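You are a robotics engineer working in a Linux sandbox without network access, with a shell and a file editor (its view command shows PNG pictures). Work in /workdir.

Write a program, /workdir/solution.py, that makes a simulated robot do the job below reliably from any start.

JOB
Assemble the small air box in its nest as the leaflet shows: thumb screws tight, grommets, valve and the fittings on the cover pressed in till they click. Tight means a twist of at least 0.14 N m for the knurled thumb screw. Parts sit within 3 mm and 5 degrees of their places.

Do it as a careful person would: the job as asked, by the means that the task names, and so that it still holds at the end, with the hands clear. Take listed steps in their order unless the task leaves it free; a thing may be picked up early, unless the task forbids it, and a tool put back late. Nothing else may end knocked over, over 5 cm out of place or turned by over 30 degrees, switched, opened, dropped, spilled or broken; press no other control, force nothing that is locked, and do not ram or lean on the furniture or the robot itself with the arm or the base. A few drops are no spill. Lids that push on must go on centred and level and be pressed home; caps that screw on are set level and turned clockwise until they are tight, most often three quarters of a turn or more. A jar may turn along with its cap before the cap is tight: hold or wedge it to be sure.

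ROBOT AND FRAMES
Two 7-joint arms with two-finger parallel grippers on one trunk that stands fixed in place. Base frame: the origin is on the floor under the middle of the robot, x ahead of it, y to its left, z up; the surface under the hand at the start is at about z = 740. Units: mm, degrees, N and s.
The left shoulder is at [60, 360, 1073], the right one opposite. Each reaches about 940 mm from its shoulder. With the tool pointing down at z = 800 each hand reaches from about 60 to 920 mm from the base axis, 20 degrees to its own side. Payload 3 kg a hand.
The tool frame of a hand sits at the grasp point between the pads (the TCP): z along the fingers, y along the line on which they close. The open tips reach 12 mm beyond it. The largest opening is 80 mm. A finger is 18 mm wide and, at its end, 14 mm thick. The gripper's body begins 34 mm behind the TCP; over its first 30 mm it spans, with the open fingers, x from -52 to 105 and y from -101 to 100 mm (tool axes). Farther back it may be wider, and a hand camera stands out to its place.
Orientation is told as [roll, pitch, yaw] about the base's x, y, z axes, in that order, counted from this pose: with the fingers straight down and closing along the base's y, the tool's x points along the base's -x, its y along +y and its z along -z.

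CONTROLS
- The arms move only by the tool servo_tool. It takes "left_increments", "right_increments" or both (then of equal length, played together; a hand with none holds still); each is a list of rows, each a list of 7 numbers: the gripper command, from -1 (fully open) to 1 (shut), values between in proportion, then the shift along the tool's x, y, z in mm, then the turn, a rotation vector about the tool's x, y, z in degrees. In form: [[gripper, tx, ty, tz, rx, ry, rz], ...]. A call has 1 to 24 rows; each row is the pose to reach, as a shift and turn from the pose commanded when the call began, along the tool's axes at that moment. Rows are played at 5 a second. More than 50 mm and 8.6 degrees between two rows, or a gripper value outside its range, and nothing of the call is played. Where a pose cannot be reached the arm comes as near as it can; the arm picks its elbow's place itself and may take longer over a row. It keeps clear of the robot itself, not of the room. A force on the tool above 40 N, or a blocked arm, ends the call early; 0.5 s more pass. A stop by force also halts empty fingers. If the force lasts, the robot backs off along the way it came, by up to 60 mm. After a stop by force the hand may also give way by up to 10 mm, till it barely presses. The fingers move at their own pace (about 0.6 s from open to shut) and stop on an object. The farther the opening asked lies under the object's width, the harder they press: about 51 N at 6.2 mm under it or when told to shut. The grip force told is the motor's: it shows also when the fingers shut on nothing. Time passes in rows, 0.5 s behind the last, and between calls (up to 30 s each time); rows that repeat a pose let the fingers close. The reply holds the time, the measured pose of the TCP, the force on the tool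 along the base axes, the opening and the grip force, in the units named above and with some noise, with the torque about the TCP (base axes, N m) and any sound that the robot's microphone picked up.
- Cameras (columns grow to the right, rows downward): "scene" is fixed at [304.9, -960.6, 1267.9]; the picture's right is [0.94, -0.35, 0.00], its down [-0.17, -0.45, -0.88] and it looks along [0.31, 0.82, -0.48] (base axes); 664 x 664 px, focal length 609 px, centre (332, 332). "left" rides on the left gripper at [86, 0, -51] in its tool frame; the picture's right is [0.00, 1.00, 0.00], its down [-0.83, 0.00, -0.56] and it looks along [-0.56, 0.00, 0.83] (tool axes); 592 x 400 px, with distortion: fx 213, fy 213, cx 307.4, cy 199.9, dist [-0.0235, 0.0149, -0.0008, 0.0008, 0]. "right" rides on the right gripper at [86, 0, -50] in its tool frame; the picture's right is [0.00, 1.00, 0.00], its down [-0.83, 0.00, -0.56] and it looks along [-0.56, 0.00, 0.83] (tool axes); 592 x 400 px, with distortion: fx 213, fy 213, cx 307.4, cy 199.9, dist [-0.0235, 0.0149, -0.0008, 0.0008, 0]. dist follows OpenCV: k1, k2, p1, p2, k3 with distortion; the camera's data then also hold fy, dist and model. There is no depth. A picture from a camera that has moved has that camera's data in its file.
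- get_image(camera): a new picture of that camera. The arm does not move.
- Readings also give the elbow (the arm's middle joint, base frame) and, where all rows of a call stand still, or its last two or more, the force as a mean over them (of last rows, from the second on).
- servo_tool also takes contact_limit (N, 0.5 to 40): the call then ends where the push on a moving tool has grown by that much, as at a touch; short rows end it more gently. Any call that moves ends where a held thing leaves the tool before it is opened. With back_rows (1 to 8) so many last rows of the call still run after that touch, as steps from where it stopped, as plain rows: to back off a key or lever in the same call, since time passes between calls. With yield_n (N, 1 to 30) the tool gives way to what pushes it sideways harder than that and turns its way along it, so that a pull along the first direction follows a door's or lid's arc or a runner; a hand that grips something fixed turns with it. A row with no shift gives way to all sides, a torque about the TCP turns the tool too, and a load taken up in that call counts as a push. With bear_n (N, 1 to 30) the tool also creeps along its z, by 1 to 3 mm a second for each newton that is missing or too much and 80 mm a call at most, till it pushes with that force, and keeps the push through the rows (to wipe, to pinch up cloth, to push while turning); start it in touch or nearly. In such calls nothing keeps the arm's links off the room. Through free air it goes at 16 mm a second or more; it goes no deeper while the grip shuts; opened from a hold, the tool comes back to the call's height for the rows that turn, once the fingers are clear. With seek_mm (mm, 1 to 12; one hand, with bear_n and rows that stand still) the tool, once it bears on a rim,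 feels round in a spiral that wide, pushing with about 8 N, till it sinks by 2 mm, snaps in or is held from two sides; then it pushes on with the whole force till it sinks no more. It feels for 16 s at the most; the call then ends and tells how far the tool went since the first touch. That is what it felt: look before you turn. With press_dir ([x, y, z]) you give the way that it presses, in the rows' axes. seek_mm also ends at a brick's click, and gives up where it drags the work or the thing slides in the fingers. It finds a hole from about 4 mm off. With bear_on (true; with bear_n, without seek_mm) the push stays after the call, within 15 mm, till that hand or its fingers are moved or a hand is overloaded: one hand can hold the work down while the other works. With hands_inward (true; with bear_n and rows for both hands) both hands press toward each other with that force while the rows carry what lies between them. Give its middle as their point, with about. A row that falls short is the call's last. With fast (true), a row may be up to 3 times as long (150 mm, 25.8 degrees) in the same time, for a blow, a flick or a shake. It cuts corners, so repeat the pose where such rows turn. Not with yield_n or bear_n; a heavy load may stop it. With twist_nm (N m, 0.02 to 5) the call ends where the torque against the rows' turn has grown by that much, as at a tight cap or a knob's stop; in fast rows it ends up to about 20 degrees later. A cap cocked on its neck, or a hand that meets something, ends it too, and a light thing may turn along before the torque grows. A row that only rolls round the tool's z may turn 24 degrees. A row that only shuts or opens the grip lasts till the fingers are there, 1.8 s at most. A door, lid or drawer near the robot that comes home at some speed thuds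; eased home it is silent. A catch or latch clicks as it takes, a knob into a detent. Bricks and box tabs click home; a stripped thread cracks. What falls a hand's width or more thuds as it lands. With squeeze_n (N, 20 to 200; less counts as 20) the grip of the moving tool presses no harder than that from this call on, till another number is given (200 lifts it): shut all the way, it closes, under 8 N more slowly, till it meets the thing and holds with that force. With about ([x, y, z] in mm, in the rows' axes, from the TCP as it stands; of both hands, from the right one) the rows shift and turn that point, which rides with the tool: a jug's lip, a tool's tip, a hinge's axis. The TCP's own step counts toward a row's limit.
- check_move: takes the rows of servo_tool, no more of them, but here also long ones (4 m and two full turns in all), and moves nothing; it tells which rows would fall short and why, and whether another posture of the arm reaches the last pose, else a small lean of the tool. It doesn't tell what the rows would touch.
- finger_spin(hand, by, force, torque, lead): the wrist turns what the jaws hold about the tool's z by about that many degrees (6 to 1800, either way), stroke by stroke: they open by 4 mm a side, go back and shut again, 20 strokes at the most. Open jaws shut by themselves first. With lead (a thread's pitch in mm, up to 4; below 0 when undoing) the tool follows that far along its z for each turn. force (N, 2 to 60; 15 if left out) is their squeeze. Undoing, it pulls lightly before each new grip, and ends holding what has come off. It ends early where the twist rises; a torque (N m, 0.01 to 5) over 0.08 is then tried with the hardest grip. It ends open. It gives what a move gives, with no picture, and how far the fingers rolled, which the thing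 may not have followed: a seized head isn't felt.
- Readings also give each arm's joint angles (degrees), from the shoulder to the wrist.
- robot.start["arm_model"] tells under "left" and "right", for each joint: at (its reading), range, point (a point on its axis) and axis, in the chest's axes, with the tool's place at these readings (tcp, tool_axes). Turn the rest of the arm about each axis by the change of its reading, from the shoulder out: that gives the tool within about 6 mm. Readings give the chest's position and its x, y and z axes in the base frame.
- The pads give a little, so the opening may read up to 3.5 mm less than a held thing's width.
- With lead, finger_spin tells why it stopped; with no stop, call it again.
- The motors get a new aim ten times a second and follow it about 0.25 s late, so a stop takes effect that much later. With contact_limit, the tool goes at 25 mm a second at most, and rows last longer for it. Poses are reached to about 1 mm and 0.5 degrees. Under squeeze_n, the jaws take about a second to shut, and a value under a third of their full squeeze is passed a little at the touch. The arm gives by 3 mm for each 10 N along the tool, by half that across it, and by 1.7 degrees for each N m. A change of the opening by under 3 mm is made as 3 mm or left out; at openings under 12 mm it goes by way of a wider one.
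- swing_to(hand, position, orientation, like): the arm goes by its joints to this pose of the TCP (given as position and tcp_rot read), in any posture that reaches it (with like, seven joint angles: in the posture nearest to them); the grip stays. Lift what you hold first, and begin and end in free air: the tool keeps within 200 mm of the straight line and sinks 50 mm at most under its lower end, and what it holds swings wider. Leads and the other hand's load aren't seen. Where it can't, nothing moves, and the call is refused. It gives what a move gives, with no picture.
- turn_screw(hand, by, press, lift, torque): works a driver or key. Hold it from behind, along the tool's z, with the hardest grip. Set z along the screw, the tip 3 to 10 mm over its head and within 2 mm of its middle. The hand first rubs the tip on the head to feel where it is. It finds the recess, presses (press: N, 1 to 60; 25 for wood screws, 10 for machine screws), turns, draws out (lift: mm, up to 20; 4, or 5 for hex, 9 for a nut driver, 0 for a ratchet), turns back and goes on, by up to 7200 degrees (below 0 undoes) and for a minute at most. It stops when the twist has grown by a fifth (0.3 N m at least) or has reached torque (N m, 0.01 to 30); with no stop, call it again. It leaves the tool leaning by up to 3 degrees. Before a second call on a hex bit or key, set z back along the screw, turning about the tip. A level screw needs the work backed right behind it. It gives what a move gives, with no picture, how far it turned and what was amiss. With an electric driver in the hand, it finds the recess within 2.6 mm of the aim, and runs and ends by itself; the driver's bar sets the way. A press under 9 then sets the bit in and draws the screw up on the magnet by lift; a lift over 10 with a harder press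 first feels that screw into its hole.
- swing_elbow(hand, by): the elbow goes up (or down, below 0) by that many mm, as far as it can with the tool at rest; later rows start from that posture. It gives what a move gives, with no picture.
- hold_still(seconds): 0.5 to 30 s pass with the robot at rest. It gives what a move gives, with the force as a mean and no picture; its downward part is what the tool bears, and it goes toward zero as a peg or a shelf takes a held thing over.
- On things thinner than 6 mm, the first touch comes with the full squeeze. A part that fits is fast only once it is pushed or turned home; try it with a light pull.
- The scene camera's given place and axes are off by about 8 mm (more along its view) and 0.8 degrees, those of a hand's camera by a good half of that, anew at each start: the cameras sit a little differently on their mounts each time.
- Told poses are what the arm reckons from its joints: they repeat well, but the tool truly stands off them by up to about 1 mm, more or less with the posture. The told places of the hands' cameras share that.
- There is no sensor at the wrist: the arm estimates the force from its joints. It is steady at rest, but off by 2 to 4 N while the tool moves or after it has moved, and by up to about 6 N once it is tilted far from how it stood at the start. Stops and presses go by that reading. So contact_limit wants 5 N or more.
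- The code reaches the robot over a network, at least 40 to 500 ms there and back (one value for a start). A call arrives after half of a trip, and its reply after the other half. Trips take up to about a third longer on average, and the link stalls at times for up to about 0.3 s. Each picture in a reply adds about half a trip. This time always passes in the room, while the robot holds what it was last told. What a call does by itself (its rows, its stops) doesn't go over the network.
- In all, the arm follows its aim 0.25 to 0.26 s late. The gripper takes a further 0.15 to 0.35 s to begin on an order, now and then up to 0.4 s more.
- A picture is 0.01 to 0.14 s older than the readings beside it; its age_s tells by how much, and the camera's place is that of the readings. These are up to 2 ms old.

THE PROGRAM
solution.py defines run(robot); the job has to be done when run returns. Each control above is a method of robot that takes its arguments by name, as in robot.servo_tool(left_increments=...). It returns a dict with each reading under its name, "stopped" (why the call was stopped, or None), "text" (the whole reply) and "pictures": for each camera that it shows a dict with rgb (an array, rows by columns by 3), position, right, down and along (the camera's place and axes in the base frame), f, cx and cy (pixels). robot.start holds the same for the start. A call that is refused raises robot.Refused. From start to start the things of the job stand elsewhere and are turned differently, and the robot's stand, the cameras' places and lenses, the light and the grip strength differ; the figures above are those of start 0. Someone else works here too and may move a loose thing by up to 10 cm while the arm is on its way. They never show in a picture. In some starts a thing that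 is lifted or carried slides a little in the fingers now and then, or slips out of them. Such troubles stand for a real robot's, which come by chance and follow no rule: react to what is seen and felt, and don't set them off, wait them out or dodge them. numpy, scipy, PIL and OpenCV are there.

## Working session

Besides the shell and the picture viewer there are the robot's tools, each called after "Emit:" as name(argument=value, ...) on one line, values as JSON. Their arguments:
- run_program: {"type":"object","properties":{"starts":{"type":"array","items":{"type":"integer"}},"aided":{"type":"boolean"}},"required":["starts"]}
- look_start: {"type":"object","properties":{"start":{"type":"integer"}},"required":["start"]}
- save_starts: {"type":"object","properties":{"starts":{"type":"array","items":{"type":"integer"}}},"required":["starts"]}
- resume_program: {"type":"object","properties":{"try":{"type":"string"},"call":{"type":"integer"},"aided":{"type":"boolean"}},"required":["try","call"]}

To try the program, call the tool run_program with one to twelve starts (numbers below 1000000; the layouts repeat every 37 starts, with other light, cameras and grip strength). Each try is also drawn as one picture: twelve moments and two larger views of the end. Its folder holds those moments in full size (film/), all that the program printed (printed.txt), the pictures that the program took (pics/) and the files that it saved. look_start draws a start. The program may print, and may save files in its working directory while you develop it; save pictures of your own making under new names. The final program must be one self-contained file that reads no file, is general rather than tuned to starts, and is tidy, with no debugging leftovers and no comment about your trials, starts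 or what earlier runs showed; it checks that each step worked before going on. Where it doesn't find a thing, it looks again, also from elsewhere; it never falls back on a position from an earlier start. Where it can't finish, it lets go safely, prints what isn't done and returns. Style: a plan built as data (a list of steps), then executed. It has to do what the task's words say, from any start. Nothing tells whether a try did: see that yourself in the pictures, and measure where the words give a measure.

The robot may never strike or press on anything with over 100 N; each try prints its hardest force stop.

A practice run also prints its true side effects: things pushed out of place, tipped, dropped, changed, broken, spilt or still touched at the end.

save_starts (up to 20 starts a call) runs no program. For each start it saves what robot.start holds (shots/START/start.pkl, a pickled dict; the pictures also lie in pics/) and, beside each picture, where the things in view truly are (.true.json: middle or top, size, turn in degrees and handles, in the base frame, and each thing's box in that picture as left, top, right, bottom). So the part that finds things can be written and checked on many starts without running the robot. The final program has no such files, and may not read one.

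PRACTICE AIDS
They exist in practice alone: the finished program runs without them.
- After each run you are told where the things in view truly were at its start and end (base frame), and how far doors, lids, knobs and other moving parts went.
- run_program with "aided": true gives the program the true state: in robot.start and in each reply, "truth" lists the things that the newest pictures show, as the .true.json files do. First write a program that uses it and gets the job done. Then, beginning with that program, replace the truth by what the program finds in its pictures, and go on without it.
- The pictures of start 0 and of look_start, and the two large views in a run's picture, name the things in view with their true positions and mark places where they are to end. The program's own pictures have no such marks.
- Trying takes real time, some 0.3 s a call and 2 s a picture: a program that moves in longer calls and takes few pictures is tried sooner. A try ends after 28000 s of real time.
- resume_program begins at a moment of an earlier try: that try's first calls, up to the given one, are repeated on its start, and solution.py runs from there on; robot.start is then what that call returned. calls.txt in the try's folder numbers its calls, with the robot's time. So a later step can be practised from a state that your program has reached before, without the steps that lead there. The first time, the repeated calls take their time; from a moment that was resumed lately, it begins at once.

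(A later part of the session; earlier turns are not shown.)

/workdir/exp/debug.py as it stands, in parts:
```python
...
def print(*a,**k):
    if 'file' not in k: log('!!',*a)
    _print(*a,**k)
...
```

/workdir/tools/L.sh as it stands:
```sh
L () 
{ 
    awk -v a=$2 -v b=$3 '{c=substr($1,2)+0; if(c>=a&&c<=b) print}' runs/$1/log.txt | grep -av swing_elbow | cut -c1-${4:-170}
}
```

```bash
cd /workdir && . tools/L.sh; L 083_start181 625 640 200 | grep -a -E "truth|STEP"; L 083_start181 664 720 200; echo; L 083_start185 440 462 200 | grep -a -E "truth|STEP"; L 083_start185 490 540 200; sed -n 478,490p runs/083_start185/calls.txt | cut -c1-300; sed -n 652,660p runs/083_start181/calls.txt | cut -c1-300
```

```text
[625 1166s]       truth  bu z771y-126 z771y-94 z771y94 gr 766 766 766 sc  co  ho 
[626 1167s] STEP 13 mend  try 1 cpu 201
[627 1167s]       truth  bu z771y-126 z771y-94 z771y94 gr 766 766 766 sc  co  ho 
[628 1168s] STEP 14 fit_part baffle try 1 cpu 201
[664 1238s]       truth insert bu z771y54 z771y123 gr  sc  co  ho 
[674 1253s]     sighted housing [-0.2  0.7  0.1] 0.1 s0.66 n3
[674 1253s]   seat baffle [ 0.2 -0.8 -0.5] tilt 0.7 yaw -0.07
[675 1253s]       truth  bu z771y54 z771y123 gr  sc  co  ho 
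[675 1253s] STEP 13 mend  try 1 cpu 212
[683 1269s]   inspected bush[575.9 167.  771.6] t0 s0.00 [-117.2  -34.7   19.1]
[691 1281s]   measured  bush[578.8 166.8 770.6] t15 s0.00 local [-117.   -31.7   30.6] moved 2.5 15 (was s0.50)
[691 1281s]   REFUTED bush[576.6 167.8 771. ] t0 s0.50
[691 1281s] !! mend: the bush has left its place
[693 1283s]       truth  bu  gr  sc  co  ho 
[693 1283s] STEP 2 press grommet try 1 cpu 213
[693 1283s]   stance left d0y-90
[697 1288s]   inspected grommet[574.5 165.2 765.1] t0 s0.20 [-115.4  -36.    16.1]
[703 1298s]   measured  grommet[580.  167.6 766.6] t19 s0.13 local [-117.9  -30.6   26.6] moved 3.4 19 (was s0.48)
[703 1298s]   REFUTED grommet[576.6 167.8 766. ] t0 s0.48
[703 1298s] !! press (grommet): the grommet has left its place
[705 1300s]       truth  bu  gr  sc  co  ho 
[705 1300s] STEP 1 fit_part grommet try 3 cpu 215
[705 1300s]   look over [427. 727.  18. 318.]

[449 681s]       truth insert bu z771y117 z771y28 z771y-179 gr 766 766 766 sc 715,-87,751t90 co  ho 
[450 681s]       truth  bu z771y117 z771y28 z771y-179 gr 766 766 766 sc 715,-87,751t90 co  ho 
[451 682s] STEP 12 press bush try 1 cpu 87
[458 694s]       truth  bu z771y117 z771y28 z771y-179 gr 766 766 766 sc 715,-87,751t90 co  ho 
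[459 695s] STEP 13 mend  try 1 cpu 87
[460 695s]       truth  bu z771y117 z771y28 z771y-179 gr 766 766 766 sc 715,-87,751t90 co  ho 
[461 696s] STEP 14 fit_part baffle try 1 cpu 87
[490 747s]       truth insert bu z771y89 z772y-117 z759y-25 gr 766 766 sc 715,-87,751t90 co  ho 
[498 756s]     sighted housing [0.2 0.1 0.1] 0.3 s0.71 n3
[498 756s]   seat baffle [-0.5  0.  -0.1] tilt 0.5 yaw 0.09
[499 756s]       truth  bu z771y89 z771y-116 z759y-18 gr 766 757 sc 715,-87,751t90 co  ho 
[499 756s] STEP 13 mend  try 1 cpu 93
[504 769s]   inspected bush[576.2  68.3 771.6] t0 s0.18 [-118.5  -33.6   19.1]
[510 782s]   inspected bush[ 576.1 -167.5  771. ] t0 s0.78 [117.3 -33.3  18.5]
[518 791s]   inspected bush[ 643.  -167.8  772.3] t0 s0.00 [117.5  33.5  19.8]
[525 800s]   measured  bush[ 642.5 -165.9  770.8] t16 s0.00 local [115.6  33.1  30.8] moved 2.6 16 (was s0.55)
[525 800s]   REFUTED bush[ 643.4 -168.3  771. ] t0 s0.55
[525 800s] !! mend: the bush has left its place
[527 802s]       truth  bu z771y89 z771y-116 z759y-18 gr 766 766 757 sc  co  ho 
[527 802s] STEP 6 press grommet try 1 cpu 96
[527 802s]   stance right d0y90
[533 809s]   inspected grommet[ 642.6 -169.1  767.1] t0 s0.14 [118.8  33.2  18.1]
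[539 818s]   measured  grommet[ 640.3 -169.9  767.2] t22 s0.11 local [119.6  30.9  27.2] moved 3.7 22 (was s0.65)
[539 818s]   REFUTED grommet[ 643.4 -168.3  766. ] t0 s0.65
[539 818s] !! press (grommet): the grommet has left its place
478 727.9 s servo_tool
479 729.1 s servo_tool
480 730.4 s servo_tool
481 730.5 s get_image
482 736.3 s servo_tool
483 738.3 s servo_tool
484 738.3 s get_image
485 739.7 s servo_tool
486 741.6 s servo_tool
487 744.8 s servo_tool
488 746.0 s servo_tool
489 747.1 s servo_tool
490 747.2 s get_image
652 1217.3 s get_image
653 1219.5 s servo_tool
654 1224.9 s servo_tool
655 1226.2 s servo_tool
656 1226.4 s get_image
657 1227.9 s servo_tool
658 1229.0 s servo_tool
659 1230.1 s servo_tool
660 1232.1 s servo_tool
```

```bash
cd /workdir && export OMP_NUM_THREADS=1 OPENBLAS_NUM_THREADS=1 && cat tools/pic.py; python tools/pic.py 083_start185 481 484 495; cp v/b.png v/b1.png;  python tools/pic.py 083_start181 652 656 670; python -c "
import cv2,numpy as np
a=cv2.imread('v/b1.png');b=cv2.imread('v/b.png');print(a.shape,b.shape);cv2.imwrite('v/b.png',np.vstack([a,b]))"
```

```text
from looks import *; import os
# pic.py RUN CALL.. : pictures (with models) taken at or after these calls; prefix z = zoom on held/nearest thing
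run=sys.argv[1]; L=looks(run); ims=[]
for a in sys.argv[2:]:
    z=a[0] in 'zn'; c=int(a.lstrip('zn')); x=next(x for x in L if x['call']>=c); v=view_of(x); T=things_of(x); h=held_of(x)
    f=h or min((t for t in T if t.kind not in FIXED),key=lambda t:np.linalg.norm((t.middle-x['tool'][:3,3])[:2]))
    im=overlay(v,[] if a[0]=='n' else [f],focus=f,size=400,pad=2.2,gain=1.4) if z else overlay(v,[t for t in T if t.kind not in SCENERY]*bool(os.environ.get('OV'))+[h]*bool(h and os.environ.get('OV')),focus=f,s=1,gain=1.4)
    cv2.putText(im,f"{x['call']} {x['who']}",(2,14),0,0.5,(0,255,255),1); ims.append(im)
mont(ims,4 if z else 3,'v/b.png',1)
(400, 1776, 3) (400, 1776, 3)
```

View /workdir/v/b.png

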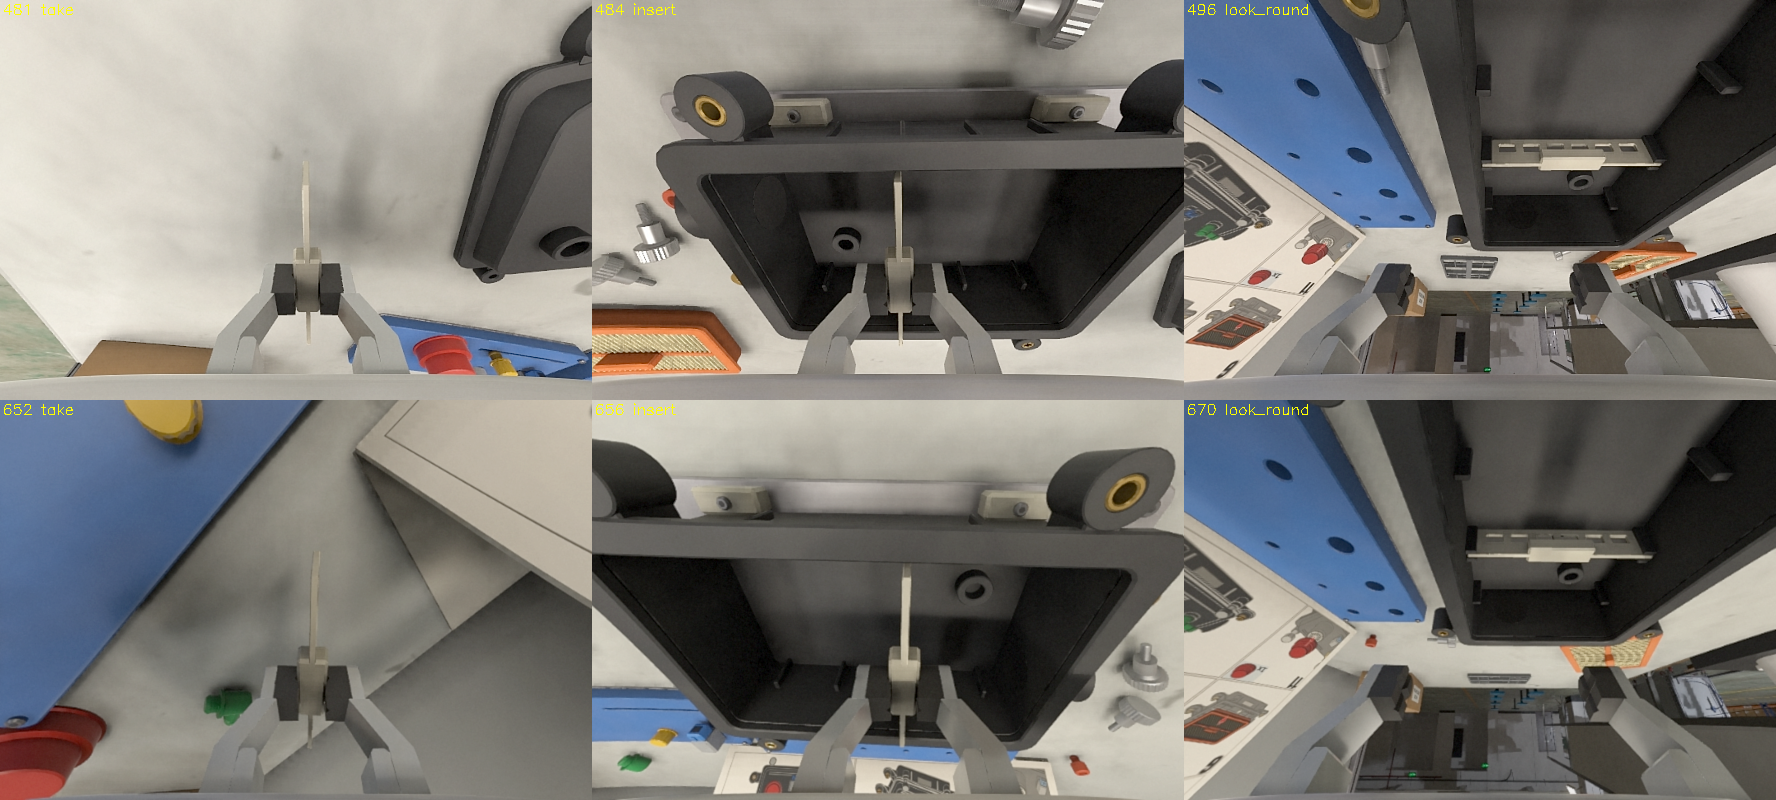

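```bash
cd /workdir && cat src/25_parts.py; cat src/28_hand.py
```

```text
# --------------------------------------------------------------------- parts
# A part's z points up once it is fitted, and its origin is the middle of its underside.

SIGNS = (1, -1)
LUGS = [(70 * a, 77.1 * b) for a in SIGNS for b in SIGNS]
EARS = [(-118, -34), (118, -34), (118, 34)]
VALVE_BOSS, BUNG_BOSS, ELBOW_BOSS, SENSOR_BOSS, TUBE = (-55.9, -22.1), (-47.3, 27.6), (-57.6, -23.3), (-12.1, -18.1), (46, 0)


def walls(z0, z1, lx, ly, thick):
    """Four unseen walls inside a rectangle."""
    return [slab(z0, z1, lx - 6, thick, at=(0, s * (ly - thick) / 2), drawn=False) for s in SIGNS] \
        + [slab(z0, z1, thick, ly - 6, at=(s * (lx - thick) / 2, 0), drawn=False) for s in SIGNS]


def housing():
    pieces = [slab(7.7, 9.5, 178, 118, drawn=False), slab(59, 62, 195.7, 135.7, 11.8, solid=False), window(62, 174.5, 114.5, 7),
              rod(9.5, 19.3, 19.3, at=VALVE_BOSS), bore(19.3, 10.9, at=VALVE_BOSS),
              rod(-121, -88, 34, T=ALONG_X, at=(-33, 24)),
              *walls(9.5, 59, 180, 120, 3), *walls(59, 62, 195.7, 135.7, 10.6)]
    for at in LUGS:
        pieces += [rod(45, 62.2, 17.5, at=at, sides=16), bore(62.2, 4.4, at=at, sides=16)]
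    for x, y in EARS:
        rib, upright = np.array([(90, 24.8, 0), (106, 24.8, 0), (90, 40.5, 0)]), frame(R=turn(Z, 180 * (x < 0)) @ turn(X, 90))
        pieces += [rod(21, 24.8, 29.8, at=(x, y)), bore(24.8, 15.5, at=(x, y)),
                   slab(21, 24.8, 28, 25, at=(np.sign(x) * 104, y), drawn=False),
                   *(Piece(rib - Z, rib + Z, T=flat(0, y + 12 * s, 0) @ upright, drawn=False) for s in SIGNS)]
    for x, s in itertools.product((-74, -21.2, -14.8, 30, 74), SIGNS):
        pieces.append(slab(9.5, 33.3, 2.7, 7, at=(x, s * 53.8)))
    return pieces


def cover():
    pieces = [slab(0, 7, 195.6, 135.6, 11.7), slab(7, 22.7, 180, 120, 11, taper=5), rod(22.7, 57.6, 44, at=TUBE),
              bore(57.6, 41.2, at=TUBE), slab(22.7, 31.7, 18.3, 24.1, 2, at=SENSOR_BOSS),
              window(31.7, 9.4, 13.5, deep=14, at=SENSOR_BOSS)]
    for at in LUGS:
        pieces += [rod(0, 10, 17.2, at=at, sides=16), bore(10, 6.1, at=at, sides=16)]
    for at in (BUNG_BOSS, ELBOW_BOSS):
        pieces += [rod(22.7, 31.5, 19, 16, at=at, sides=16), bore(31.5, 11.6, at=at, sides=16)]
    return pieces


def grid():
    pieces = [slab(0, 8.6, 171.1, 111.1, 6.7, solid=False), window(8.6, 164.1, 104.1, 3), slab(0, 9, 164, 10.7),
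              *walls(0, 8.6, 171.1, 111.1, 3.5)]
    for s in SIGNS:
        pieces += [slab(0, 8, 2.5, 104, at=(s * 27.9, 0)), slab(0, 6, 1.8, 104, at=(s * 57.6, 0))]
        pieces += [slab(0, 6, 54, 1.8, at=(s * 55, t * 27.8)) for t in SIGNS]
    return pieces


def nest():
    """The nest and the two trays that are screwed down behind it, in the housing's frame."""
    pieces = [slab(0, 7.7, 282, 150.2, 7, colour="steel"),
              slab(7.7, 22, 10, 20, at=(-96, -5), drawn=False), slab(7.7, 22, 10, 30, at=(96, 0), drawn=False),
              *(piece for at in EARS for piece in (rod(7.7, 21, 27, at=at, drawn=False), bore(21, 15.5, 13, at=at, drawn=False))),
              *(slab(7.7, 24, 30, 10, at=np.sign(at) * (62, 65.5), drawn=False) for at in LUGS),
              slab(0, 19.3, 289.7, 95.9, 6, at=(0, 165.3), colour="blue"), slab(0, 12.3, 249.8, 95.7, 6, at=(290, 165.2), colour="blue"),
              window(12.3, 114.3, 3.6, deep=12, at=(231.8, 137.1)), window(12.3, 9.6, 13.6, deep=12, at=(198.2, 183.1)),
              bore(12.3, 13, at=(254, 185), sides=16)]
    for y, row in ((142.3, (15, 15, 15, 8.7, 8.7, 8.7)), (188.3, (11, 6.1, 6.1, 6.1, 6.1, 12.9))):
        pieces += [bore(19.3, d, at=(48 * k - 120, y), sides=16) for k, d in enumerate(row)]
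    return pieces


def leaflet():
    """The leaflet on its stand, with some of its printed lines."""
    def strip(y0, y1, z):
        return np.array([(210, y1, z), (-210, y1, z), (-210, y0, z), (210, y0, z)])

    sheet = frame((0, 0, 5.3), turn(X, 60))
    return [Piece(strip(-2.5, 200, 0), strip(149, 153, 262.5), drawn=False), window(0, 420, 297, at=(0, 148.5), T=sheet),
            window(0, 402, 87, at=(0, 51.5), T=sheet), window(0, 160.8, 87, at=(-40.2, 51.5), T=sheet)]


def room():
    """The back wall and the two cartons at it, in the housing's frame."""
    return [slab(0, 500, 1500, 20, at=(0, 447)), slab(0, 119, 142, 180, T=flat(610.3, 321.5, 0, 93.7), colour="card"),
            slab(0, 85, 130, 200, T=flat(-601.2, 330.8, 0, 83), colour="card")]


SHAPES = {
    "housing": Shape(housing(), 3),
    "nest": Shape(nest(), 4),
    "leaflet": Shape(leaflet(), 10),
    "room": Shape(room(), 25),
    "cover": Shape(cover(), 3),
    "grid": Shape(grid(), 3),
    "filter": Shape([slab(0, 19.9, 167.2, 106.2, 4, colour="paper"), slab(19.9, 22.7, 185.8, 125.7, 7.8, solid=False),
                     window(22.7, 161.8, 103.8, 3), *walls(19.9, 22.7, 185.8, 125.7, 11.5),
                     slab(19.9, 24.4, 110, 50, drawn=False), slab(22.7, 36, 50.9, 10.5)], 3),
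    "baffle": Shape([slab(0, 21.7, 2.5, 111.6), slab(14, 22, 11.8, 39.4)]
                    + [window(1.25, 7.6, 10.7, at=(-8.2, 15.9 * k - 39.75), T=flat(0, 0, 0, side) @ ALONG_X)
                       for k in range(6) for side in (0, 180)]),
    "grommet": Shape(lathe((10.1, 13), (18, 21.6)) + [bore(18, 9.1)]),
    "bush": Shape(lathe((17.1, 7.2), (25, 13.4)) + [bore(25, 5.4)]),
    "bushed grommet": Shape(lathe((10.1, 13), (18, 21.6)) + [rod(18, 26.5, 13.4, colour="yellow"), bore(26.5, 5.4)]),
    "valve": Shape(lathe((8, 9.2), (18, 15.5)) + [bore(18, 8.5)]),
    "screw": Shape(lathe((16.2, 4.9), (32.6, 11), (43, 21.3))),
    "bung": Shape(lathe((8, 10.5), (10, 19), (21, 15.7))),
    "straightener": Shape(lathe((13.5, 39.2), (26, 11.9))),
    "cap": Shape(lathe((1.5, 55.1), (12, 51.1), (26.2, 41.3))),
    "elbow": Shape(lathe((8, 10.8), (10, 18.7), (27.5, 15.7), (30.5, 15.7, 10.7))
                   + [rod(0, 25.8, 10.6, T=ALONG_X, at=(-21.9, 0))]),
    "sensor": Shape([slab(0, 11.1, 12.6, 8.6), slab(11.1, 24.1, 26, 18.1), slab(14.5, 23.1, 14.1, 14.1, at=(20, 0), colour="blue")]),
}

# ------------------------------------------------------- the hand and its room

CAMERA = np.array([86.2, 0, -50.4])     # in the tool frame
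TIP = 12.0                              # how far the fingers reach beyond the TCP


def finger_boxes(opening):
    """The fingers as boxes (low corner, high corner) in the tool frame."""
    return np.array([((-x, y0, z0), (x, y1, z1))
                     for x, inner, outer, z0, z1 in ((9, 0, 14, -6, TIP), (10, 4, 20, -16, -6), (10.5, 8, 27, -34, -16))
                     for y0, y1 in ((opening / 2 + inner, opening / 2 + outer), (-opening / 2 - outer, -opening / 2 - inner))])


def box_points(box, step):
    points = np.stack(np.meshgrid(*(np.linspace(a, b, int(np.ceil((b - a) / step)) + 1) for a, b in zip(*box))), -1)
    return points[np.any((points == box[0]) | (points == box[1]), -1)]


@functools.cache
def finger_points(opening):
    return np.vstack([box_points(box, 3.0 if box[1, 2] == TIP else 5.0) for box in finger_boxes(opening)])


BODY_BOXES = (      # the gripper's body, the camera and the wrist, each with a spacing for its points
    (((-16, -92, -41), (16, 92, -34)), 11), (((-21, -101, -100), (21, 101, -49)), 14),
    (((-52, -15, -68), (-30, 15, -44)), 12), (((70, -15, -58), (86, 15, -44)), 12), (((86, -15, -78), (99, 15, -53)), 12),
    (((32, -8, -100), (74, 8, -72)), 14), (((-44, -88, -165), (44, 88, -118)), 32), (((-52, -52, -270), (52, 52, -185)), 35))
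BODY = np.vstack([box_points(box, step) for box, step in BODY_BOXES])


def fingertips(point, leans):
    """Tool poses, turned every way, that put the shut fingertips on a point: flat, or with an edge where the hand leans."""
    R = (turn(Z, np.arange(0, 360, 15))[:, None] @ turn(Y, np.array(leans)) @ DOWN).reshape(-1, 3, 3)
    return frame(point - TIP * R[:, :, 2] + 9 * np.sign(R[:, 2:, 0].round(2)) * R[:, :, 0], R)


class Relief:
    """The height of the highest thing over each square millimetre of the bench."""

    def __init__(self, things=(), corner=(100, -900), heights=None):
        self.corner = np.array(corner)
        self.heights = np.full((1100, 1900), TABLE, "f4") if heights is None else heights
        self._grown = {0: self.heights}
        for thing in things:
            for piece in thing.shape.solids:
                self.add(piece, thing.pose)

    def near(self, point, things=(), reach=330):
        """The part of the relief around a point, with more things in it."""
        low = np.maximum(np.round(point[:2] - self.corner).astype(int) - reach, 0)
        return Relief(things, self.corner + low, self.heights[low[0]:, low[1]:][:2 * reach, :2 * reach].copy())

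    def add(self, piece, pose):
        corners = place(pose, np.vstack([piece.low, piece.high]))[:, :2] - self.corner
        (i0, j0), (i1, j1) = np.clip([corners.min(0), corners.max(0) + 2], 0, self.heights.shape).astype(int)
        normals = piece.normals @ pose[:3, :3].T
        x, y = np.ogrid[i0:i1, j0:j1]
        top, bottom = np.full((i1 - i0, j1 - j0), np.inf), -np.inf
        for (a, b, c), offset in zip(normals, piece.offsets + normals @ pose[:3, 3]):
            z = (offset - a * (x + self.corner[0]) - b * (y + self.corner[1])) / (c if abs(c) > 1e-6 else 1e-6)
            top, bottom = (np.minimum(top, z), bottom) if c >= -1e-6 else (top, np.maximum(bottom, z))
        self.heights[i0:i1, j0:j1] = np.maximum(self.heights[i0:i1, j0:j1], np.where(top >= bottom, top, TABLE))

    def grown(self, within):
        """The greatest heights within so many mm."""
        if within not in self._grown:
            self._grown[within] = cv2.dilate(self.heights, np.ones((2 * within + 1,) * 2, "u1"))
        return self._grown[within]

    def at(self, points, within=0):
        i, j = ((points[..., k] - self.corner[k] + 0.5).astype("i4").clip(0, self.heights.shape[k] - 1) for k in (0, 1))
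        return self.grown(within)[i, j]

    def spare(self, poses, points, within):
        """For each pose, how far the points that ride on it stay above the relief."""
        spare, points = np.zeros(len(poses)), np.c_[points, np.ones(len(points))].T.astype("f4")
        poses = shifted(poses, -np.r_[self.corner, 0]).astype("f4")
        for first in range(0, len(poses), 100):
            x, y, z = (poses[first:first + 100, k] @ points for k in range(3))
            below = cv2.remap(self.grown(within), y, x, cv2.INTER_NEAREST, borderMode=cv2.BORDER_REPLICATE)
            spare[first:first + 100] = np.min(z - below, 1)
        return spare

    def crowding(self, poses, points, grades):
        """For each pose, the price of the first grade (mm beside, mm below, price) that the points keep."""
        prices, i = np.full(len(poses), np.inf), np.arange(len(poses))
        i = i[self.spare(poses, points[::11], grades[-1][0]) > grades[-1][1]]
        for beside, below, price in reversed(grades):
            i = i[self.spare(poses[i], points, beside) > below]
            prices[i] = price
        return prices


BODY_GRADES = ((12, 6, 0), (8, 3.5, 0.4), (4, 1.5, 1.5))
FINGER_GRADES = ((4, 1.4, 0), (2, 0.9, 0.5), (1, 0.7, 1.5), (0, 0.3, 4))
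```

```bash
cd /workdir && cat src/65_bench.py
```

```text
# ------------------------------------------------------------------ the bench

OPTICS = np.array([(0, 1, 0), (-0.83, 0, -0.56), (-0.56, 0, 0.83)])     # a hand camera's right, down and along
SIGHT = turn(Y, -20) @ Z        # the middle of what it sees beyond the fingers
HAND = np.vstack([BODY[::3], finger_points(80)[::9], finger_points(12)[::9]])
HEADROOM = 66                   # an empty hand travels this far over the table at least, clear of anything not yet seen
LOW = 24                        # a load travels this far over the bare table
ROUNDABOUTS = ([], [(-215, -135)], [(215, -135)], [(-215, -135), (150, -135)], [(215, -135), (-150, -135)],
               [(-215, 65)], [(215, 65)], [(0, -150)])      # points by way of which it may go, in the housing's frame
FIXED = ("housing", "nest", *SCENERY)


def viewpoint(eye, yaw, lean):
    R = turn(Z, yaw) @ turn(Y, lean) @ DOWN
    return frame(eye - R @ CAMERA, R)


class Bench:
    """What is known of the things on the bench, and the means to get about among them and to look at them."""

    def __init__(self, robot, wanted):
        self.wanted, self.heard = wanted, Hearing()
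        self.arms = [Arm(robot, side, self.heard) for side in ("left", "right")]
        self.things, self.fitted, self.refuted, self.last_seen = [], {}, [], {}
        self.obscure = set()        # kinds of which the whole bench has shown no clear one

    @property
    def whole(self):
        x, y = self.the("housing").pose[:2, 3]
        return x - 290, x + 380, y - 590, y + 500

    def around(self, point, reach):
        """The part of the table within reach of a point."""
        x, y = self.the("housing").pose[:2, 3]
        return max(point[0] - reach, x - 348), min(point[0] + reach, x + 430), max(point[1] - reach, y - 735), min(point[1] + reach, y + 735)

    def the(self, kind):
        return next(t for t in self.things if t.kind == kind)

    def loose(self, kind=None):
        return [t for t in self.things if t.kind not in FIXED and t not in self.fitted.values() and kind in (None, t.kind)]

    def missing(self, kind):
        return max(self.wanted[kind] - sum(t.kind == kind for t in self.things), 0)

    def beside(self, thing):
        return [t for t in self.things if t is not thing and np.linalg.norm(t.middle - thing.middle) < t.shape.radius + thing.shape.radius + 50]

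    def relief(self, *without):
        return Relief(t for t in self.things if t not in without)

    def nearer_arm(self, point):
        return self.arms[int(point[1] < self.the("housing").pose[1, 3])]

    def other(self, arm):
        return self.arms[arm is self.arms[0]]

    @staticmethod
    def clear(poses, points, relief):
        lowest = np.min(poses[:, 2, :3] @ points.T, 1) + poses[:, 2, 3]
        return (relief.spare(poses, points, 24) > 12) & (lowest > TABLE + HEADROOM)

    def high_ways(self, arm, goal, points, relief):
        """Ways from over the hand to over a goal at one height, the lowest first."""
        detour = frame((450, (arm.pose[1, 3] + goal[1, 3]) / 2, 0), DOWN)
        for via, height in itertools.product(([], [detour]), np.arange(TABLE + HEADROOM, 1100, 15)):
            corners = [raised(T, max(height - T[2, 3], 0)) for T in (arm.pose, *via, goal)]
            poses = np.array(corners[:1] + [T for pair in itertools.pairwise(corners) for T in arm.chain.sweep(*pair)])
            if self.clear(poses, points, relief).all():
                yield poses

    def low_ways(self, arm, goal, points, relief):
        """Slow ways that keep close over the bench, those first on which a load has least far to fall."""
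        ways = []
        for via in ROUNDABOUTS:
            via = [place(self.the("housing").pose, (*point, 50)) for point in via]
            poses = np.array([arm.pose] + arm.chain.sweep(arm.pose, goal, via, 20))
            over_table, rows = Relief().spare(poses, points, 0), np.arange(len(poses))
            needed = poses[:, 2, 3] + np.maximum(12 - relief.spare(poses, points, 24), LOW - over_table)
            needed[[0, -1]] = np.maximum(needed, poses[:, 2, 3])[[0, -1]]
            lifts = np.max(needed - 14 * abs(rows - rows[:, None]), 1) - poses[:, 2, 3]
            ways.append((np.sum((over_table + lifts) ** 2), shifted(poses, lifts[:, None] * Z)))
        yield from (poses for _, poses in sorted(ways, key=lambda way: way[0]))

    def cross(self, arm, goal, opening):
        """Up, across and down."""
        room = arm, goal, np.vstack([HAND, arm.held.skin[::5]]) if arm.held else HAND, self.relief()
        ways = self.high_ways(*room), self.low_ways(*room)
        for poses in itertools.chain(*(ways[::-1] if arm.held else ways)):
            up, down = between(arm.pose, poses[0], 30), between(poses[-1], goal, 30)
            if arm.chain.can_follow([arm.pose, *up, *poses, *down]):
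                if poses[0, 2, 3] > arm.pose[2, 3] + 0.1:
                    arm.follow(up)
                arm.raise_elbow()
                return arm.follow([*poses[1:], *[poses[-1], *down] * int(poses[-1, 2, 3] > goal[2, 3] + 0.1)], opening)
        raise Setback(f"no way for the {arm.side} hand")

    def go(self, arm, goal, opening=None):
        """Takes the hand to a goal. An arm that is stuck at its limits starts again from home."""
        try:
            self.cross(arm, goal, opening)
        except Setback as setback:
            if isinstance(setback, Lost) or "out of reach" not in arm.trouble and arm.chain.leeway(arm.pose[None])[0] > 3:
                raise
            arm.unwind()
            self.cross(arm, goal, opening)

    def park(self, arm):
        if not arm.parked:
            self.go(arm, arm.home, 80)
            if abs(arm.joints[2]) > 45:
                arm.unwind()

    def travel(self, arm, goal, opening=None):
        """One arm works at a time: the other makes way first. An arm whose shoulder has wound up goes by way of home."""
        self.park(self.other(arm))
        if abs(arm.joints[2]) > 110 and not arm.held:
            self.park(arm)
        self.go(arm, goal, opening)

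    def look_round(self, arm, points, distances, count, relief):
        """So many pictures that show the points well and from different sides."""
        cells = np.unique(np.round((points - points.mean(0))[:, :2] / (0.45 * distances[0])), axis=0, return_inverse=True)[1].ravel()
        aims = np.array([points[cells == k].mean(0) for k in range(cells.max() + 1)])
        R = (turn(Z, np.arange(0, 360, 30))[:, None] @ turn(Y, np.array([-25, -8, 10])) @ DOWN).reshape(-1, 3, 3)
        tools = np.concatenate([frame(aims[:, None] - R @ (CAMERA + d * SIGHT), R).reshape(-1, 4, 4) for d in distances])
        tools = tools[(arm.chain.solve(tools)[1] > 8) & self.clear(tools, HAND, self.relief())]
        postures, points = arm.chain.solve(np.concatenate([tools, [arm.pose]]))[0], points.astype("f4")
        rays = points - (tools[:, None, :3, :3] @ CAMERA + tools[:, None, :3, 3]).astype("f4")
        right, down, along = np.moveaxis(rays @ (tools[:, :3, :3] @ OPTICS.T).astype("f4"), -1, 0)
        shown = (abs(right) < 1.05 * along) & (down > -0.8 * along) & (down < 0.22 * along)
        for share in (0.03, 0.06, 0.1, 0.15, 0.21, 0.28, 0.4):
            shown &= relief.at(points - share * rays) < points[:, 2] - share * rays[..., 2]
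        worth, rays = shown * np.minimum(distances[0] / np.linalg.norm(rays, axis=-1), 1) ** 2, unit(rays)
        gains, chosen = worth / (1 + abs(postures[:-1] - postures[-1]).max(1, keepdims=True) / 500).astype("f4"), []
        while len(chosen) < count and gains.any():
            chosen.append(np.argmax(gains.sum(1)))
            gains *= 1 - worth[chosen[-1]] * (0.3 + 0.7 * np.sum(rays * rays[chosen[-1]], -1).clip(0) ** 6)
            gains[chosen[-1]] = 0
        views, here = [], -1
        while chosen:
            here = min(chosen, key=lambda c: max(gap(arm.pose, tools[c])[0] / 5, *abs(postures[c] - postures[here])))
            chosen.remove(here)
            with contextlib.suppress(Setback):
                self.travel(arm, tools[here], 80)
                views.append(arm.look())
        return views

    def look_over(self, box, distance, count, arms):
        """Pictures of a region, each arm taking the part on its side."""
        relief, points = self.relief(), lattice(box, [8], distance / 6).reshape(-1, 3).astype(float)
        points = points[Relief(t for t in self.things if t.kind in SCENERY).at(points, 10) == TABLE]
        points[:, 2] += relief.at(points)
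        shares = [points[[len(arms) == 1 or self.nearer_arm(p) is arm for p in points]] for arm in arms]
        return [view for arm, share in zip(arms, shares) if len(share)
                for view in self.look_round(arm, share, (distance, 1.3 * distance), round(count * len(share) / len(points)), relief)]

    def survey(self):
        """Finds the nest, corrects the cameras on it, and finds the parts."""
        views = []
        for arm, ys in ((self.arms[1], (-140, 30)), (self.arms[0], (300, 120)), (self.arms[1], (-330, -60))):
            for x, y in ((470, ys[0]), (600, ys[0]), (600, ys[1]), (470, ys[1])):
                self.travel(arm, viewpoint((x, y, TABLE + 220), 0, 15), 80)
                views.append(arm.look())
            station = find_station(views)
            if station[1].score > LIKELY:
                break
        else:
            raise Setback("the housing is not to be seen")
        self.things = station + [Thing("room", SHAPES["room"], station[0].pose)] \
            + [Thing("leaflet", SHAPES["leaflet"], station[0].pose @ flat(x, 230, 0)) for x in (-28, 28)]
        views += self.look_over(self.whole, 225, 40, self.arms[::-1])
        calibrate(station, views_by(station[1], views))
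        self.the("room").pose, leaflet = station[0].pose, find_leaflet(views, station[0].pose)
        if leaflet.score > LIKELY:      # or else all the space in which it may stand is kept clear of
            self.things[3:] = [leaflet]
        self.take_stock(views, self.whole)

    def take_stock(self, views, box, sought=None):
        """Forgets the loose things that pictures of a region don't bear out, and looks in them for those that are missing."""
        for thing in self.loose():
            inside = np.all((box[::2] < thing.middle[:2] - 10) & (thing.middle[:2] + 10 < box[1::2]))
            if inside and self.measured(thing, views).score < (LIKELY if thing.kind in LARGE else CLEAR):
                self.forget(thing)
        for kind in (k for k in LARGE if k in self.wanted and self.missing(k)):
            thing = find_large(kind, views, self.things)
            if thing and thing.score > LIKELY:
                self.things.append(thing)
        self.things += find_small({k: self.missing(k) for k in SMALL}, views, self.things, box, self.refuted, sought)

    def measured(self, thing, views):
        """A loose thing as new pictures show it."""
        others = self.beside(thing)
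        views = nearest_views(thing, views, 5, others)
        if thing.kind in LARGE:
            return fit(thing, views, others, (9, 6, 4, 3, 2, 1.5))
        relief = self.relief(thing)
        best, centre = at_rest(judged(fit(thing, views, others), views, others, relief), views, others, relief), thing.skin.mean(0)
        for _ in range(2):      # it may have rolled a little
            best = max(best, best_near(thing.kind, centre, views, others, relief), key=lambda t: t.score)
            if best.score > 0.5 or np.linalg.norm(best.skin.mean(0) - centre) < 3:
                break
            centre = best.skin.mean(0)
        return with_bush(best, views, others) if best.shape is SHAPES["grommet"] else best

    def forget(self, thing):
        self.things.remove(thing)
        self.last_seen[thing.kind] = thing.middle

    def refute(self, thing):
        self.forget(thing)
        self.refuted.append(thing)

    def examine(self, arm, thing):
        """Has a close look at a loose thing, and at what stands beside it. False if that doesn't bear it out."""
        distances = np.array((150, 190, 240) if thing.shape.radius > 50 else (125, 155, 195, 250))
        seen, views, least = thing, [], LIKELY if thing.kind in self.obscure or thing.kind in LARGE else CLEAR
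        for count, farther in ((3, 0), (4, 12)):
            views += self.look_round(arm, seen.skin[::len(seen.skin) // 30], distances + farther, count, self.relief(thing))
            seen = self.measured(thing, views)
            if not 0.27 < seen.score < 0.46:
                break
        for other in set(self.beside(thing)) & set(self.loose()):
            other.pose = self.sighted(other, views).pose
        if seen.score < least:
            self.refute(thing)
            return False
        thing.shape, thing.pose, thing.score = seen.shape, seen.pose, seen.score
        for other in self.loose():      # two things can't be in one place
            if other is not thing and thing.shape.depth(place(inverse(thing.pose), other.middle[None])) > 1:
                self.forget(other)
        return True

    def sighted(self, thing, views):
        """A thing whose pose is known well, as the hand sees it from where it is now."""
        seen = fit(thing, views, self.beside(thing), (4, 3, 2, 1.5), NEARLY, thing)
        return seen if seen.score > LIKELY and gap(seen.pose, thing.pose)[0] < 4 else thing

    def search(self, kind):
        """Looks for a part, first where one was last seen and then all over the bench. Pauses after each patch."""
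        origin = self.the("housing").middle
        last = self.last_seen.get(kind, origin)
        patches = [origin + (x, y, 0) for x in (-200, 30, 260) for y in range(-520, 521, 260)]
        for middle in [last] * (kind in self.last_seen) + sorted(patches, key=lambda p: np.linalg.norm(p - last)):
            box = self.around(middle, 150)
            self.take_stock(self.look_over(box, 175, 8, [self.nearer_arm(middle)]), box, kind)
            yield
```

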